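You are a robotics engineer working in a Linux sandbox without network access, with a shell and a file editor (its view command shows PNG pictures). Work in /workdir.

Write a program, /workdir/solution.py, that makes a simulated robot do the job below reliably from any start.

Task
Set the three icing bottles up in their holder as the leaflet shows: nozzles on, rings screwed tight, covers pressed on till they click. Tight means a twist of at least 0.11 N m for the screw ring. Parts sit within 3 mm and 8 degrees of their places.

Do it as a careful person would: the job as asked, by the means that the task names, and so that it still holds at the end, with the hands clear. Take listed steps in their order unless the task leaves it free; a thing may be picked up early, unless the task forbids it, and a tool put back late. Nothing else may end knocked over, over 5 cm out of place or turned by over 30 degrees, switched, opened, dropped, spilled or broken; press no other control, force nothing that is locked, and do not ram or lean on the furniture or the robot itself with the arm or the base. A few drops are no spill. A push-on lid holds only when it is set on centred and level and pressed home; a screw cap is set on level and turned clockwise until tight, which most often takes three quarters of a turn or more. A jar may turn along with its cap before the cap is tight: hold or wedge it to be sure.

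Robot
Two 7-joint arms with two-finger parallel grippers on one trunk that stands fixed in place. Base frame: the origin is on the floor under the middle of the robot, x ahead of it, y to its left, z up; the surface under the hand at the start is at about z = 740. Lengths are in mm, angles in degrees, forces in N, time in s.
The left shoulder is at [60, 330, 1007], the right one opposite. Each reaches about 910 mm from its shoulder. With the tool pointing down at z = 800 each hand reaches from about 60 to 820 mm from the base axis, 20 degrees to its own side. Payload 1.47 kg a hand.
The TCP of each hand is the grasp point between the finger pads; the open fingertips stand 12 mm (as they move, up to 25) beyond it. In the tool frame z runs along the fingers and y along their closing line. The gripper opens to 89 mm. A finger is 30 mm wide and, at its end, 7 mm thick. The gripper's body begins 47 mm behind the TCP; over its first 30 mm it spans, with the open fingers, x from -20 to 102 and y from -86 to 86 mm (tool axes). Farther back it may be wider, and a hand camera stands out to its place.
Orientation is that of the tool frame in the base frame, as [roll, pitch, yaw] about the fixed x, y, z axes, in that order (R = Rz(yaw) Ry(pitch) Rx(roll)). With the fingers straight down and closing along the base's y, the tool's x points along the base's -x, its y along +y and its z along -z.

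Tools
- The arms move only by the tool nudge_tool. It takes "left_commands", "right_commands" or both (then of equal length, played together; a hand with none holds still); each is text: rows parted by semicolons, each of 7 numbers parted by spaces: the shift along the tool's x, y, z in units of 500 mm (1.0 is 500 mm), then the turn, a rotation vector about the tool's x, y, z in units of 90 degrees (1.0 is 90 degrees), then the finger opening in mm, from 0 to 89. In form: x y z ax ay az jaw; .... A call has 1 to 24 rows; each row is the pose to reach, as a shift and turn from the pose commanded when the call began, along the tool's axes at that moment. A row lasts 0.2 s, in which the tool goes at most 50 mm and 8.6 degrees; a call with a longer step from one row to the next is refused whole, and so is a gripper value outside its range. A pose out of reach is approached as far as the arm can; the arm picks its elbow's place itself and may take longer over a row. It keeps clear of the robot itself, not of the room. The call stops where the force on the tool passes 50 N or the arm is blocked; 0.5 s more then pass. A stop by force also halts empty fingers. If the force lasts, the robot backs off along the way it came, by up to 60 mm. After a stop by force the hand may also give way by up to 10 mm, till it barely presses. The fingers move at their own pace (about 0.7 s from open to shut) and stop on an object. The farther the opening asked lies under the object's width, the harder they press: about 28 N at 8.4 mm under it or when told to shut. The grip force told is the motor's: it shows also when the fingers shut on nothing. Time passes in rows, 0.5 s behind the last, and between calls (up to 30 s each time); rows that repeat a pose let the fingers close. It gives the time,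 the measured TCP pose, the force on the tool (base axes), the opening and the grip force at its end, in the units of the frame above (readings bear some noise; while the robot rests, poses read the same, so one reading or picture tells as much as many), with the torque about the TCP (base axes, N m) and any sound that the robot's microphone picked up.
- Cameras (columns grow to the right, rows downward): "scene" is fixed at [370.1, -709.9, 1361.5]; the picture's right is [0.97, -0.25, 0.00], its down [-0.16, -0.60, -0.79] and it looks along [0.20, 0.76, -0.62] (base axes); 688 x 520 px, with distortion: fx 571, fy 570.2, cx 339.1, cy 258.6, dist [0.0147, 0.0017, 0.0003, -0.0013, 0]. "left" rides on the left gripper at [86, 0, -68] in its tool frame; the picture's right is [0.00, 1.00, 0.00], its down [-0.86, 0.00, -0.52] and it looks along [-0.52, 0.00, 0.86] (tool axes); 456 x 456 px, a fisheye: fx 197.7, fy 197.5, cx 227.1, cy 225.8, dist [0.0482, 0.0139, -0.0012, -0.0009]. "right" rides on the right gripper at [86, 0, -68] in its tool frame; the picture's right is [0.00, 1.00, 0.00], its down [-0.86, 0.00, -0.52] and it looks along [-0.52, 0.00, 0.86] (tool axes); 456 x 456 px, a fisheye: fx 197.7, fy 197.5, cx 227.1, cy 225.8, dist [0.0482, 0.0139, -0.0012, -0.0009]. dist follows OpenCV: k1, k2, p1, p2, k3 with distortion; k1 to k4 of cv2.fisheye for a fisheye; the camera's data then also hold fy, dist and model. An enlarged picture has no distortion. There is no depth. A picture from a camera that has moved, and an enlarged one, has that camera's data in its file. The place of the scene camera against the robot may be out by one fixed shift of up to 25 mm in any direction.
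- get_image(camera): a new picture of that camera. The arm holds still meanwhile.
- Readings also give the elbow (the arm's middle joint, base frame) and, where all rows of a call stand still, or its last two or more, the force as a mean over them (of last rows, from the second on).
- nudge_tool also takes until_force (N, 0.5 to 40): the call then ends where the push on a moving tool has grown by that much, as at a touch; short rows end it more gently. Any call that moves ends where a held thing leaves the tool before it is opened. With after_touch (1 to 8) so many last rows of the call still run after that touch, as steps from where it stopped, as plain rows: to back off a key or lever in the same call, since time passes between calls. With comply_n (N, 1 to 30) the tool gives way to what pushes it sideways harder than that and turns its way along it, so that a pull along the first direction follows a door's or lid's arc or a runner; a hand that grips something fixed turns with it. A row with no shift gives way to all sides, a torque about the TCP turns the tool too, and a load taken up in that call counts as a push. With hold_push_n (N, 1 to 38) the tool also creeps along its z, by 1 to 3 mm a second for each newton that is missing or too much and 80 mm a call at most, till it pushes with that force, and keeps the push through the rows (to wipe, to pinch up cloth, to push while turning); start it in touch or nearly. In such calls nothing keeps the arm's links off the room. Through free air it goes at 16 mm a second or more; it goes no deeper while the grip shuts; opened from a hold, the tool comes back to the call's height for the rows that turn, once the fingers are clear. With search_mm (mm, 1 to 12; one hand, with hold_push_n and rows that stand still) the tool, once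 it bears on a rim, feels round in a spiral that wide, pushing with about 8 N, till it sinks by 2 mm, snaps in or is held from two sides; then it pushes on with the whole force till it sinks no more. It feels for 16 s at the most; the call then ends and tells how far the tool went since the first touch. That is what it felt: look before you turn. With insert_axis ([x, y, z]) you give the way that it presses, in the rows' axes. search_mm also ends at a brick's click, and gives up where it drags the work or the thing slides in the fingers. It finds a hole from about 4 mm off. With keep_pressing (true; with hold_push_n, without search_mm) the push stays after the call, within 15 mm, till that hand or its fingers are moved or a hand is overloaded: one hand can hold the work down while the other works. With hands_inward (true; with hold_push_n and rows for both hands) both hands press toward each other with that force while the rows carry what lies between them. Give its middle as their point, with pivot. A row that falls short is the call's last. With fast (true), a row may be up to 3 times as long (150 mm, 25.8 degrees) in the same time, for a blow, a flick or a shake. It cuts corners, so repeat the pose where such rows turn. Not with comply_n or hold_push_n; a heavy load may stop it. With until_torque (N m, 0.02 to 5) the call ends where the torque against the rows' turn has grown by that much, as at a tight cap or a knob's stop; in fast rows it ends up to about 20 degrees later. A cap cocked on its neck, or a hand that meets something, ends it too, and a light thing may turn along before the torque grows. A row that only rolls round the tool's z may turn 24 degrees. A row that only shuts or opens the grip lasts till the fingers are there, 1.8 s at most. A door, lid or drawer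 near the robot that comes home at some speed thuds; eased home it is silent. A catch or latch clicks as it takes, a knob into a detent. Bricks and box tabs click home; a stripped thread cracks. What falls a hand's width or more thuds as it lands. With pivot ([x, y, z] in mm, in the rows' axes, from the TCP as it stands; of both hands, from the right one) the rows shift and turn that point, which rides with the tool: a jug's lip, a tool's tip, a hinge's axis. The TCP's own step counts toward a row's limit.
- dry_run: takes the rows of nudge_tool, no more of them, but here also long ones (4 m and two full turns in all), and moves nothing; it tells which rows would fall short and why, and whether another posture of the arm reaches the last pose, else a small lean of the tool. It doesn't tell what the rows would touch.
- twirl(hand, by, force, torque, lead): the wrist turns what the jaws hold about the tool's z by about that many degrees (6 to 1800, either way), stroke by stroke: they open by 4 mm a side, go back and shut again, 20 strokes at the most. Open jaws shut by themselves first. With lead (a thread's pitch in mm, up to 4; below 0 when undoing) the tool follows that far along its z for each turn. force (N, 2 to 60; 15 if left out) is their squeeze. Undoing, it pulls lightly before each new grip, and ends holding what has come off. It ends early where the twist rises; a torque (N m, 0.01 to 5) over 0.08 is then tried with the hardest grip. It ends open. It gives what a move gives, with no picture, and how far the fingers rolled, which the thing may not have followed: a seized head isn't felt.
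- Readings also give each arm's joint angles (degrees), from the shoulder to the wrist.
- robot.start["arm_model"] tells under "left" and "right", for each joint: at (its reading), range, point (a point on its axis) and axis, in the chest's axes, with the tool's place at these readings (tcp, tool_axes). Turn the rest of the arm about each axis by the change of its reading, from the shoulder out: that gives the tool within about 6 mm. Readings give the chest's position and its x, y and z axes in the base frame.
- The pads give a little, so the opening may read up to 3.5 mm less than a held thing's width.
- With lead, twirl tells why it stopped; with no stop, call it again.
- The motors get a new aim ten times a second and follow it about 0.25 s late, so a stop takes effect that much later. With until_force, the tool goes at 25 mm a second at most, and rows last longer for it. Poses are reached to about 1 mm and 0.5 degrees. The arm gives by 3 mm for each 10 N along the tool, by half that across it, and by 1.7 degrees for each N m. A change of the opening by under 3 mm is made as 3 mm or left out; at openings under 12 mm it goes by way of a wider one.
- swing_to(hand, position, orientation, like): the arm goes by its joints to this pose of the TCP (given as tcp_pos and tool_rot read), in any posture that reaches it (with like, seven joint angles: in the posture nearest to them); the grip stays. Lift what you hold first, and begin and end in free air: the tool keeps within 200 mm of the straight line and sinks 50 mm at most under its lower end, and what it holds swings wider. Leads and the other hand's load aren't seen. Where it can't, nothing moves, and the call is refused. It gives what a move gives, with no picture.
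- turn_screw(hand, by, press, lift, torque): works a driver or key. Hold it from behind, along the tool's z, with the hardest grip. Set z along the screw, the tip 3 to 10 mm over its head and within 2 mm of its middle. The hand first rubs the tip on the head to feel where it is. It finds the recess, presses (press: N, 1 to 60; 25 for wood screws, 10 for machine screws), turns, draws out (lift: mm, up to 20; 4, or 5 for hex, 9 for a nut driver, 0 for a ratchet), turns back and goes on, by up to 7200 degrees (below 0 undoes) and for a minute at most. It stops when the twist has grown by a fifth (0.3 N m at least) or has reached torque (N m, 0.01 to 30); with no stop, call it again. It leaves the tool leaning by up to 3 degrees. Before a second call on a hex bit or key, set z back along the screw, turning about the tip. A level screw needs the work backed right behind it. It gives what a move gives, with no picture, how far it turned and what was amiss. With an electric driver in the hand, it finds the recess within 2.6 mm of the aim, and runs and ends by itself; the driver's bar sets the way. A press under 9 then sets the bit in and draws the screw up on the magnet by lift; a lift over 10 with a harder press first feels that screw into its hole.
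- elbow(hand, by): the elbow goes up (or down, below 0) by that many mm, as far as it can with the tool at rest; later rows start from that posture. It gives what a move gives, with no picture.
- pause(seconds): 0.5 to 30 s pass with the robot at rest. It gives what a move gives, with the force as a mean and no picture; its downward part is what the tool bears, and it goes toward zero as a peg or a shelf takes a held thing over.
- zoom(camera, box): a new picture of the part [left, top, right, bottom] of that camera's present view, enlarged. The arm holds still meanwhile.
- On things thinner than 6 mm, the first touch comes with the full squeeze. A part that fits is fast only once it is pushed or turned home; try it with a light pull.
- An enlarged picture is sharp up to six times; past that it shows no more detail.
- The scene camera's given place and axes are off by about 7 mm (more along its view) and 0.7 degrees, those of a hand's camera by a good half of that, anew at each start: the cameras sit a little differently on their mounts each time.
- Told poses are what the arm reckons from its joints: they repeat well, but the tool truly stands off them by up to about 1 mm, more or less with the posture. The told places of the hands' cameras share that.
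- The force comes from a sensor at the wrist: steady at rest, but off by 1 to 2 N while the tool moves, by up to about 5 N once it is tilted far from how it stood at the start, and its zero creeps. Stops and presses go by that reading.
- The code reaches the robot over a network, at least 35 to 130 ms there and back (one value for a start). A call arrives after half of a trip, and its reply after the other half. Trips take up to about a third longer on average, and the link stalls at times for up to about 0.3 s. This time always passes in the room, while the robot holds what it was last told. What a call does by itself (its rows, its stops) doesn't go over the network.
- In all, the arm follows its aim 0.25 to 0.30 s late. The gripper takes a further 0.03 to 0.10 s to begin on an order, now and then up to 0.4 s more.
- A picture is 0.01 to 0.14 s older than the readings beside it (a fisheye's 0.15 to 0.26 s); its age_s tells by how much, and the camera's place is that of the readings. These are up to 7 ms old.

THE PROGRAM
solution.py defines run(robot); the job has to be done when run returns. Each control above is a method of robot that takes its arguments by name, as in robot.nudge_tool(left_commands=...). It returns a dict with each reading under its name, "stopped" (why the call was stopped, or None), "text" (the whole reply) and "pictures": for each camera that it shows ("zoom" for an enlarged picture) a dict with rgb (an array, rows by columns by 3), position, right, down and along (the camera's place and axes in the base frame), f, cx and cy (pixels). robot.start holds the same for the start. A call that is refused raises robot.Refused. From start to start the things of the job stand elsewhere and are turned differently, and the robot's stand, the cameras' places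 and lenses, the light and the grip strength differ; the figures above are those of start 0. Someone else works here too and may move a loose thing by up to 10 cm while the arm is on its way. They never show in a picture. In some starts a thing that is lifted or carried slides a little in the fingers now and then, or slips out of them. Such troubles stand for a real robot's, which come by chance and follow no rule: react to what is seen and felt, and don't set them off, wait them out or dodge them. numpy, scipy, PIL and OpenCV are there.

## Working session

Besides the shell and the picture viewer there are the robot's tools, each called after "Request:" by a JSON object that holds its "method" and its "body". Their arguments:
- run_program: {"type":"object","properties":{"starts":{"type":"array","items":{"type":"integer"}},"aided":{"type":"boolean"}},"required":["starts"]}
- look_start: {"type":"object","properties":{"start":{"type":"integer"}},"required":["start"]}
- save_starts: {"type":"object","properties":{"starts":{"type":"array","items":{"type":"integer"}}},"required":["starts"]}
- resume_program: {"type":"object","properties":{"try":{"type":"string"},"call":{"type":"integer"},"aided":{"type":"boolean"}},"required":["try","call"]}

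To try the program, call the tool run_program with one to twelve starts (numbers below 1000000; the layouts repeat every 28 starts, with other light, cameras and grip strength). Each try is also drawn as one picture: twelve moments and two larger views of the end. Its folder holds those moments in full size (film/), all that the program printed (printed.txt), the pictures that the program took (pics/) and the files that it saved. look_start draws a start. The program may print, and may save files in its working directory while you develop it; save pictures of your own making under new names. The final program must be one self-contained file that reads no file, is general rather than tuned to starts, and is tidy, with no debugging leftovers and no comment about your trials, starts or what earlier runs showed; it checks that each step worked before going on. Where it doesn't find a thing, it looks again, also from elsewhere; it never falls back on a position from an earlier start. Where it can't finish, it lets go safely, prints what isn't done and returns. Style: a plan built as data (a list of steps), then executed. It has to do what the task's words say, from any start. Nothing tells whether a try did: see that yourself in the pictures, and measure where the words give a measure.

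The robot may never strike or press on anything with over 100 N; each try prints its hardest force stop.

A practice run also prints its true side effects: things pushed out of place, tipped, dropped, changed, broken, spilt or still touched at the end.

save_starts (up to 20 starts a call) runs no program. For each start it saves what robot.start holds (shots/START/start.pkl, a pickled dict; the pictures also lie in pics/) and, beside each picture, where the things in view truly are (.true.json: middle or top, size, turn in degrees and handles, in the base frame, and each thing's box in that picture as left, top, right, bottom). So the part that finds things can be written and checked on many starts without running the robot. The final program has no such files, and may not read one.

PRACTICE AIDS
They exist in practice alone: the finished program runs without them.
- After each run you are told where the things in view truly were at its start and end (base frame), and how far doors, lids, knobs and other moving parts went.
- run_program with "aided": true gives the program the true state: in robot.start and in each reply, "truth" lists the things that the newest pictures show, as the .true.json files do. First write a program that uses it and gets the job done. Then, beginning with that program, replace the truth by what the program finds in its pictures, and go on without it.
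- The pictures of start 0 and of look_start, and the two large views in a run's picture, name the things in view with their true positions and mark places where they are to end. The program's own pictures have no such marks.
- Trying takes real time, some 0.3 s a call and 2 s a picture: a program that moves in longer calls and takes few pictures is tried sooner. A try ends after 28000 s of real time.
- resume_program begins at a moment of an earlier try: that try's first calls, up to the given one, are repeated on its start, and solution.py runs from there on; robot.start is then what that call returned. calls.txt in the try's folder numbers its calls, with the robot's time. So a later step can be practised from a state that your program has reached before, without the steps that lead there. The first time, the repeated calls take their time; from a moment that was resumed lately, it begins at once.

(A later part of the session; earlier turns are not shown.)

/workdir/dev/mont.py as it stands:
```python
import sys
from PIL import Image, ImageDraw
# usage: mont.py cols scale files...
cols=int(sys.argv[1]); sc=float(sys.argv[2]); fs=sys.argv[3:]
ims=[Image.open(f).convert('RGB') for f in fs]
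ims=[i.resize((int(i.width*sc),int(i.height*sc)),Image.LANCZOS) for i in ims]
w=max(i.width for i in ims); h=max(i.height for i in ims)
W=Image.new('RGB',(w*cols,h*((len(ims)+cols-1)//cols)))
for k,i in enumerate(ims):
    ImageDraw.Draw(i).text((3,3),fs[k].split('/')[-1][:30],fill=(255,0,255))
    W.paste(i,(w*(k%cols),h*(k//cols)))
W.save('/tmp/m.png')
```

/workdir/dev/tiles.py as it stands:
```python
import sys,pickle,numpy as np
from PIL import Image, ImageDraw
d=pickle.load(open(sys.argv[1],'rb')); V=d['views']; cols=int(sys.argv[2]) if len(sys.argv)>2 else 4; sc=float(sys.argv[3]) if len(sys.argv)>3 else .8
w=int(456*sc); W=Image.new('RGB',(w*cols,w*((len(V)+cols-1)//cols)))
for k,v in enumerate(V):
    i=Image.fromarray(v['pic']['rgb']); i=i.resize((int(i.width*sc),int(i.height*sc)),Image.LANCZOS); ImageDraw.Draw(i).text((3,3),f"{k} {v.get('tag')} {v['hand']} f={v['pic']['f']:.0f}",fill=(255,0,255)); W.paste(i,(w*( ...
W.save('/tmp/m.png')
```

Request:
{"method": "run_program", "body": {"starts": [33,35,37,40,43,47,49,54], "aided": true}}

```text
start 33: the program ran to its end; ended at 25 s after 27 calls; force stops 0; side effects: none; picture: runs/014_start33/film.png
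truly, at the start (base frame, mm): bottle holder middle [474.0, 21.0, 755.0], turned -44.0 degrees; icing bottle middle [663.0, 151.0, 791.0], turned 102.0 degrees; round nozzle middle [705.0, 231.0, 758.0], turned 75.0 degrees; icing bottle middle [723.0, -124.0, 791.0], turned -59.0 degrees; star nozzle middle [784.0, -24.0, 759.0], turned -24.0 degrees; icing bottle middle [601.0, 250.0, 791.0], turned 160.0 degrees; grass nozzle middle [531.0, 279.0, 756.0], turned -83.0 degrees; screw ring middle [399.0, -189.0, 753.0], turned 47.0 degrees; nozzle cover middle [495.0, -139.0, 756.0], turned 161.0 degrees; screw ring middle [575.0, -193.0, 753.0], turned -36.0 degrees; nozzle cover middle [708.0, 44.0, 756.0], turned -24.0 degrees; screw ring middle [709.0, -197.0, 753.0], turned -95.0 degrees; nozzle cover middle [817.0, -192.0, 756.0], turned 62.0 degrees; stitch wheel middle [618.0, -328.0, 763.0], turned -90.0 degrees
truly, at the end (base frame, mm): bottle holder middle [474.0, 21.0, 755.0], turned -44.0 degrees; icing bottle middle [663.0, 151.0, 791.0], turned 102.0 degrees; round nozzle middle [705.0, 231.0, 758.0], turned 75.0 degrees; icing bottle middle [723.0, -124.0, 791.0], turned -59.0 degrees; star nozzle middle [784.0, -24.0, 759.0], turned -24.0 degrees; icing bottle middle [601.0, 250.0, 791.0], turned 160.0 degrees; grass nozzle middle [531.0, 279.0, 756.0], turned -83.0 degrees; screw ring middle [399.0, -189.0, 753.0], turned 47.0 degrees; nozzle cover middle [495.0, -139.0, 756.0], turned 161.0 degrees; screw ring middle [575.0, -193.0, 753.0], turned -36.0 degrees; nozzle cover middle [708.0, 44.0, 756.0], turned -24.0 degrees; screw ring middle [709.0, -197.0, 753.0], turned -95.0 degrees; nozzle cover middle [817.0, -192.0, 756.0], turned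 62.0 degrees; folded blue t-shirt middle [638.0, 471.0, 771.0], turned -89.0 degrees; edge wheel middle [618.0, -412.0, 763.0], turned -90.0 degrees

start 35: the program ran to its end; ended at 25 s after 27 calls; force stops 0; side effects: none; picture: runs/014_start35/film.png
truly, at the start (base frame, mm): bottle holder middle [519.0, 165.0, 755.0], turned 8.0 degrees; icing bottle middle [395.0, -25.0, 791.0], turned -96.0 degrees; round nozzle middle [573.0, 268.0, 758.0], turned -97.0 degrees; icing bottle middle [741.0, 273.0, 791.0], turned 58.0 degrees; star nozzle middle [777.0, -92.0, 759.0], turned 127.0 degrees; icing bottle middle [339.0, 213.0, 791.0], turned -117.0 degrees; grass nozzle middle [721.0, 92.0, 756.0], turned -150.0 degrees; screw ring middle [664.0, 6.0, 753.0], turned 137.0 degrees; nozzle cover middle [585.0, -8.0, 756.0], turned 30.0 degrees; screw ring middle [474.0, 39.0, 753.0], turned -92.0 degrees; nozzle cover middle [420.0, -173.0, 756.0], turned 51.0 degrees; screw ring middle [646.0, -128.0, 753.0], turned -78.0 degrees; nozzle cover middle [505.0, -128.0, 756.0], turned -39.0 degrees; folded blue t-shirt middle [588.0, 470.0, 771.0], turned -89.0 degrees; folded blue t-shirt middle [598.0, 474.0, 750.0], turned -91.0 degrees
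truly, at the end (base frame, mm): bottle holder middle [519.0, 165.0, 755.0], turned 8.0 degrees; icing bottle middle [395.0, -25.0, 791.0], turned -96.0 degrees; round nozzle middle [573.0, 268.0, 758.0], turned -97.0 degrees; icing bottle middle [741.0, 273.0, 791.0], turned 58.0 degrees; star nozzle middle [777.0, -92.0, 759.0], turned 127.0 degrees; icing bottle middle [339.0, 213.0, 791.0], turned -117.0 degrees; grass nozzle middle [721.0, 92.0, 756.0], turned -150.0 degrees; screw ring middle [664.0, 6.0, 753.0], turned 137.0 degrees; nozzle cover middle [585.0, -8.0, 756.0], turned 30.0 degrees; screw ring middle [474.0, 39.0, 753.0], turned -92.0 degrees; nozzle cover middle [420.0, -173.0, 756.0], turned 51.0 degrees; screw ring middle [646.0, -128.0, 753.0], turned -78.0 degrees; nozzle cover middle [505.0, -128.0, 756.0], turned -39.0 degrees; folded blue t-shirt middle [588.0, 470.0, 771.0], turned -89.0 degrees; edge wheel middle [568.0, -412.0, 763.0], turned -90.0 degrees; folded blue t-shirt middle [598.0, 474.0, 750.0], turned -91.0 degrees

start 37: the program ran to its end; ended at 25 s after 27 calls; force stops 0; side effects: none; picture: runs/014_start37/film.png
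truly, at the start (base frame, mm): bottle holder middle [482.0, 51.0, 755.0], turned 160.0 degrees; icing bottle middle [751.0, -26.0, 791.0], turned -76.0 degrees; round nozzle middle [661.0, -214.0, 758.0], turned -141.0 degrees; icing bottle middle [763.0, 56.0, 791.0], turned 144.0 degrees; star nozzle middle [660.0, 41.0, 759.0], turned 134.0 degrees; icing bottle middle [665.0, 120.0, 791.0], turned -166.0 degrees; grass nozzle middle [512.0, 182.0, 756.0], turned -4.0 degrees; screw ring middle [524.0, -316.0, 753.0], turned 109.0 degrees; nozzle cover middle [699.0, -307.0, 756.0], turned 176.0 degrees; screw ring middle [556.0, -199.0, 753.0], turned 101.0 degrees; nozzle cover middle [682.0, -128.0, 756.0], turned -4.0 degrees; screw ring middle [444.0, -206.0, 753.0], turned -56.0 degrees; nozzle cover middle [599.0, -118.0, 756.0], turned -28.0 degrees; folded blue t-shirt middle [588.0, 371.0, 771.0], turned -89.0 degrees; folded blue t-shirt middle [598.0, 375.0, 750.0], turned -91.0 degrees; stitch wheel middle [568.0, -428.0, 763.0], turned -90.0 degrees
truly, at the end (base frame, mm): bottle holder middle [482.0, 51.0, 755.0], turned 160.0 degrees; icing bottle middle [751.0, -26.0, 791.0], turned -76.0 degrees; round nozzle middle [661.0, -214.0, 758.0], turned -141.0 degrees; icing bottle middle [763.0, 56.0, 791.0], turned 144.0 degrees; star nozzle middle [660.0, 41.0, 759.0], turned 134.0 degrees; icing bottle middle [665.0, 120.0, 791.0], turned -166.0 degrees; grass nozzle middle [512.0, 182.0, 756.0], turned -4.0 degrees; screw ring middle [524.0, -316.0, 753.0], turned 109.0 degrees; nozzle cover middle [699.0, -307.0, 756.0], turned 176.0 degrees; screw ring middle [556.0, -199.0, 753.0], turned 101.0 degrees; nozzle cover middle [682.0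, -128.0, 756.0], turned -4.0 degrees; screw ring middle [444.0, -206.0, 753.0], turned -56.0 degrees; nozzle cover middle [599.0, -118.0, 756.0], turned -28.0 degrees; edge wheel middle [568.0, -512.0, 763.0], turned -90.0 degrees; stitch wheel middle [568.0, -428.0, 763.0], turned -90.0 degrees; folded blue t-shirt middle [588.0, 371.0, 771.0], turned -89.0 degrees

start 40: the program ran to its end; ended at 26 s after 27 calls; force stops 0; side effects: none; picture: runs/014_start40/film.png
truly, at the start (base frame, mm): bottle holder middle [638.0, -99.0, 755.0], turned -9.0 degrees; icing bottle middle [489.0, 15.0, 791.0], turned -95.0 degrees; round nozzle middle [434.0, 81.0, 758.0], turned -74.0 degrees; icing bottle middle [517.0, 87.0, 791.0], turned 37.0 degrees; star nozzle middle [407.0, -37.0, 759.0], turned 97.0 degrees; icing bottle middle [592.0, 145.0, 791.0], turned -159.0 degrees; grass nozzle middle [432.0, 26.0, 756.0], turned -8.0 degrees; screw ring middle [595.0, -262.0, 753.0], turned -25.0 degrees; nozzle cover middle [402.0, -337.0, 756.0], turned 170.0 degrees; screw ring middle [724.0, 69.0, 753.0], turned 112.0 degrees; nozzle cover middle [361.0, -204.0, 756.0], turned 43.0 degrees; screw ring middle [344.0, -18.0, 753.0], turned -58.0 degrees; nozzle cover middle [597.0, 33.0, 756.0], turned 135.0 degrees; stitch wheel middle [518.0, -378.0, 763.0], turned -90.0 degrees; wavy wheel middle [608.0, -378.0, 763.0], turned -90.0 degrees; folded blue t-shirt middle [538.0, 421.0, 771.0], turned -89.0 degrees
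truly, at the end (base frame, mm): bottle holder middle [638.0, -99.0, 755.0], turned -9.0 degrees; icing bottle middle [489.0, 15.0, 791.0], turned -95.0 degrees; round nozzle middle [434.0, 81.0, 758.0], turned -74.0 degrees; icing bottle middle [517.0, 87.0, 791.0], turned 37.0 degrees; star nozzle middle [407.0, -37.0, 759.0], turned 97.0 degrees; icing bottle middle [592.0, 145.0, 791.0], turned -159.0 degrees; grass nozzle middle [432.0, 26.0, 756.0], turned -8.0 degrees; screw ring middle [595.0, -262.0, 753.0], turned -25.0 degrees; nozzle cover middle [402.0, -337.0, 756.0], turned 170.0 degrees; screw ring middle [724.0, 69.0, 753.0], turned 112.0 degrees; nozzle cover middle [361.0, -204.0, 756.0], turned 43.0 degrees; screw ring middle [344.0, -18.0, 753.0], turned -58.0 degrees; nozzle cover middle [597.0, 33.0, 756.0], turned 135.0 degrees; edge wheel middle [518.0, -462.0, 763.0], turned -90.0 degrees; folded blue t-shirt middle [538.0, 421.0, 771.0], turned -89.0 degrees; stitch wheel middle [518.0, -378.0, 763.0], turned -90.0 degrees

start 43: the program ran to its end; ended at 25 s after 27 calls; force stops 0; side effects: none; picture: runs/014_start43/film.png
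truly, at the start (base frame, mm): bottle holder middle [643.0, 68.0, 755.0], turned -95.0 degrees; icing bottle middle [775.0, 325.0, 791.0], turned -170.0 degrees; round nozzle middle [668.0, 321.0, 758.0], turned 83.0 degrees; icing bottle middle [528.0, -3.0, 791.0], turned -84.0 degrees; star nozzle middle [728.0, 9.0, 759.0], turned 22.0 degrees; icing bottle middle [632.0, 253.0, 791.0], turned -4.0 degrees; grass nozzle middle [759.0, 209.0, 756.0], turned 169.0 degrees; screw ring middle [579.0, -126.0, 753.0], turned 50.0 degrees; nozzle cover middle [437.0, -41.0, 756.0], turned -74.0 degrees; screw ring middle [387.0, -124.0, 753.0], turned 123.0 degrees; nozzle cover middle [721.0, -182.0, 756.0], turned 121.0 degrees; screw ring middle [564.0, 293.0, 753.0], turned 120.0 degrees; nozzle cover middle [750.0, -87.0, 756.0], turned -110.0 degrees; stitch wheel middle [568.0, -278.0, 763.0], turned -90.0 degrees; edge wheel middle [568.0, -362.0, 763.0], turned -90.0 degrees; wavy wheel middle [658.0, -278.0, 763.0], turned -90.0 degrees
truly, at the end (base frame, mm): bottle holder middle [643.0, 68.0, 755.0], turned -95.0 degrees; icing bottle middle [775.0, 325.0, 791.0], turned -170.0 degrees; round nozzle middle [668.0, 321.0, 758.0], turned 83.0 degrees; icing bottle middle [528.0, -3.0, 791.0], turned -84.0 degrees; star nozzle middle [728.0, 9.0, 759.0], turned 22.0 degrees; icing bottle middle [632.0, 253.0, 791.0], turned -4.0 degrees; grass nozzle middle [759.0, 209.0, 756.0], turned 169.0 degrees; screw ring middle [579.0, -126.0, 753.0], turned 50.0 degrees; nozzle cover middle [437.0, -41.0, 756.0], turned -74.0 degrees; screw ring middle [387.0, -124.0, 753.0], turned 123.0 degrees; nozzle cover middle [721.0, -182.0, 756.0], turned 121.0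 degrees; screw ring middle [564.0, 293.0, 753.0], turned 120.0 degrees; nozzle cover middle [750.0, -87.0, 756.0], turned -110.0 degrees; folded blue t-shirt middle [588.0, 521.0, 771.0], turned -89.0 degrees; folded blue t-shirt middle [598.0, 525.0, 750.0], turned -91.0 degrees; short dowel straw middle [550.0, -759.0, 789.0], turned 90.0 degrees

start 47: the program ran to its end; ended at 24 s after 27 calls; force stops 0; side effects: none; picture: runs/014_start47/film.png
truly, at the start (base frame, mm): bottle holder middle [413.0, 113.0, 755.0], turned 93.0 degrees; icing bottle middle [754.0, 378.0, 791.0], turned -153.0 degrees; round nozzle middle [668.0, 168.0, 758.0], turned 25.0 degrees; icing bottle middle [643.0, 100.0, 791.0], turned 107.0 degrees; star nozzle middle [742.0, 150.0, 759.0], turned -97.0 degrees; icing bottle middle [626.0, 286.0, 791.0], turned -94.0 degrees; grass nozzle middle [445.0, 321.0, 756.0], turned 153.0 degrees; screw ring middle [589.0, -125.0, 753.0], turned 19.0 degrees; nozzle cover middle [751.0, 5.0, 756.0], turned 92.0 degrees; screw ring middle [723.0, 72.0, 753.0], turned 139.0 degrees; nozzle cover middle [588.0, 181.0, 756.0], turned 165.0 degrees; screw ring middle [666.0, -135.0, 753.0], turned -150.0 degrees; nozzle cover middle [460.0, -131.0, 756.0], turned -140.0 degrees; stitch wheel middle [568.0, -228.0, 763.0], turned -90.0 degrees; wavy wheel middle [658.0, -228.0, 763.0], turned -90.0 degrees; edge wheel middle [568.0, -312.0, 763.0], turned -90.0 degrees
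truly, at the end (base frame, mm): bottle holder middle [413.0, 113.0, 755.0], turned 93.0 degrees; icing bottle middle [754.0, 378.0, 791.0], turned -153.0 degrees; round nozzle middle [668.0, 168.0, 758.0], turned 25.0 degrees; icing bottle middle [643.0, 100.0, 791.0], turned 107.0 degrees; star nozzle middle [742.0, 150.0, 759.0], turned -97.0 degrees; icing bottle middle [626.0, 286.0, 791.0], turned -94.0 degrees; grass nozzle middle [445.0, 321.0, 756.0], turned 153.0 degrees; screw ring middle [589.0, -125.0, 753.0], turned 19.0 degrees; nozzle cover middle [751.0, 5.0, 756.0], turned 92.0 degrees; screw ring middle [723.0, 72.0, 753.0], turned 139.0 degrees; nozzle cover middle [588.0, 181.0, 756.0], turned 165.0 degrees; screw ring middle [666.0, -135.0, 753.0], turned -150.0 degrees; nozzle cover middle [460.0, -131.0, 756.0], turned -140.0 degrees; short dowel straw middle [550.0, -709.0, 789.0], turned 90.0 degrees; folded blue t-shirt middle [588.0, 571.0, 771.0], turned -89.0 degrees; centre rod middle [596.0, -709.0, 838.0], turned 90.0 degrees

start 49: the program ran to its end; ended at 27 s after 27 calls; force stops 0; side effects: none; picture: runs/014_start49/film.png
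truly, at the start (base frame, mm): bottle holder middle [403.0, 26.0, 755.0], turned 165.0 degrees; icing bottle middle [411.0, 185.0, 791.0], turned -33.0 degrees; round nozzle middle [498.0, 225.0, 758.0], turned 31.0 degrees; icing bottle middle [569.0, 248.0, 791.0], turned -152.0 degrees; star nozzle middle [661.0, 164.0, 759.0], turned 15.0 degrees; icing bottle middle [659.0, 23.0, 791.0], turned 97.0 degrees; grass nozzle middle [666.0, 330.0, 756.0], turned -88.0 degrees; screw ring middle [426.0, -165.0, 753.0], turned 7.0 degrees; nozzle cover middle [674.0, 101.0, 756.0], turned 79.0 degrees; screw ring middle [586.0, -53.0, 753.0], turned -161.0 degrees; nozzle cover middle [656.0, -113.0, 756.0], turned 157.0 degrees; screw ring middle [526.0, -185.0, 753.0], turned 16.0 degrees; nozzle cover middle [586.0, 70.0, 756.0], turned 118.0 degrees; stitch wheel middle [518.0, -278.0, 763.0], turned -90.0 degrees; folded blue t-shirt middle [538.0, 520.0, 771.0], turned -89.0 degrees; wavy wheel middle [608.0, -278.0, 763.0], turned -90.0 degrees
truly, at the end (base frame, mm): bottle holder middle [403.0, 26.0, 755.0], turned 165.0 degrees; icing bottle middle [411.0, 185.0, 791.0], turned -33.0 degrees; round nozzle middle [498.0, 225.0, 758.0], turned 31.0 degrees; icing bottle middle [569.0, 248.0, 791.0], turned -152.0 degrees; star nozzle middle [661.0, 164.0, 759.0], turned 15.0 degrees; icing bottle middle [659.0, 23.0, 791.0], turned 97.0 degrees; grass nozzle middle [666.0, 330.0, 756.0], turned -88.0 degrees; screw ring middle [426.0, -165.0, 753.0], turned 7.0 degrees; nozzle cover middle [674.0, 101.0, 756.0], turned 79.0 degrees; screw ring middle [586.0, -53.0, 753.0], turned -161.0 degrees; nozzle cover middle [656.0, -113.0, 756.0], turned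 157.0 degrees; screw ring middle [526.0, -185.0, 753.0], turned 16.0 degrees; nozzle cover middle [586.0, 70.0, 756.0], turned 118.0 degrees; folded blue t-shirt middle [538.0, 520.0, 771.0], turned -89.0 degrees; folded blue t-shirt middle [548.0, 524.0, 750.0], turned -91.0 degrees; edge wheel middle [518.0, -362.0, 763.0], turned -90.0 degrees

start 54: the program ran to its end; ended at 25 s after 27 calls; force stops 0; side effects: none; picture: runs/014_start54/film.png
truly, at the start (base frame, mm): bottle holder middle [737.0, 89.0, 755.0], turned 5.0 degrees; icing bottle middle [616.0, 306.0, 791.0], turned 87.0 degrees; round nozzle middle [812.0, 286.0, 758.0], turned 129.0 degrees; icing bottle middle [530.0, 205.0, 791.0], turned -171.0 degrees; star nozzle middle [619.0, 217.0, 759.0], turned -55.0 degrees; icing bottle middle [522.0, 132.0, 791.0], turned 150.0 degrees; grass nozzle middle [557.0, 335.0, 756.0], turned -118.0 degrees; screw ring middle [757.0, 205.0, 753.0], turned 19.0 degrees; nozzle cover middle [546.0, 27.0, 756.0], turned -33.0 degrees; screw ring middle [468.0, 1.0, 753.0], turned -155.0 degrees; nozzle cover middle [751.0, -158.0, 756.0], turned 96.0 degrees; screw ring middle [601.0, -77.0, 753.0], turned -16.0 degrees; nozzle cover middle [495.0, -160.0, 756.0], turned 99.0 degrees; stitch wheel middle [618.0, -278.0, 763.0], turned -90.0 degrees
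truly, at the end (base frame, mm): bottle holder middle [737.0, 89.0, 755.0], turned 5.0 degrees; icing bottle middle [616.0, 306.0, 791.0], turned 87.0 degrees; round nozzle middle [812.0, 286.0, 758.0], turned 129.0 degrees; icing bottle middle [530.0, 205.0, 791.0], turned -171.0 degrees; star nozzle middle [619.0, 217.0, 759.0], turned -55.0 degrees; icing bottle middle [522.0, 132.0, 791.0], turned 150.0 degrees; grass nozzle middle [557.0, 335.0, 756.0], turned -118.0 degrees; screw ring middle [757.0, 205.0, 753.0], turned 19.0 degrees; nozzle cover middle [546.0, 27.0, 756.0], turned -33.0 degrees; screw ring middle [468.0, 1.0, 753.0], turned -155.0 degrees; nozzle cover middle [751.0, -158.0, 756.0], turned 96.0 degrees; screw ring middle [601.0, -77.0, 753.0], turned -16.0 degrees; nozzle cover middle [495.0, -160.0, 756.0], turned 99.0 degrees; folded blue t-shirt middle [638.0, 520.0, 771.0], turned -89.0 degrees; folded blue t-shirt middle [648.0, 524.0, 750.0], turned -91.0 degrees
```

```bash
cd /workdir; cat runs/014_start33/log.txt; python dev/tiles.py runs/014_start47/survey.pkl 4 .85; cp /tmp/m.png /tmp/t.png; python dev/mont.py 4 .9 runs/014_start*/leaf.png
```

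```text
left [[  18.  -19.    0.  126.   -0.   73. -142.]] [ True] [ 1.920e+01 -1.920e+01 -7.000e-01  1.259e+02 -1.000e-01  7.320e+01
 -1.414e+02] 1.2 [ 420.4  210.  1030. ] 
left [[  11.   32.    0.   63.    0.   85. -149.]] [ True] [  10.1   31.8    1.4   63.    -0.5   85.4 -148.7] 2.4 [ 670.6  210.5 1029.8] 
left [[12. 19. -0. 85. -2. 66. 13.]] [ True] [12.4 18.8 -0.4 85.1 -2.4 66.3 13. ] 4.5 [ 660.4  209.9 1029.6] 
left [[ 16. -10.   0. 117.   0.  73.  16.]] [ True] [ 14.2 -10.    2.  117.4   0.5  72.6  16.1] 1.9 [ 469.8  209.6 1030. ] 
right [[  21.  -18.   -0.  125.    0.   73. -139.]] [ True] [ 2.140e+01 -1.770e+01 -1.000e-01  1.245e+02 -1.000e-01  7.330e+01
 -1.385e+02] 1.6 [ 420.5 -189.9 1029.9] 
right [[  13.   33.   -0.   62.    0.   86. -147.]] [ True] [  14.8   33.    -3.    61.2    1.5   85.9 -147.8] 2.3 [ 670.6 -190.  1029.7] 
right [[14. 20. -0. 84. -3. 67. 15.]] [ True] [14.3 19.9 -0.5 83.6 -2.2 67.  14.6] 4.3 [ 660.  -189.7 1029.4] 
right [[ 19.  -9.  -0. 116.   0.  73.  19.]] [ True] [ 16.7  -9.    2.  116.3   0.4  72.5  18.5] 1.9 [ 469.5 -189.8 1029.8] 
```

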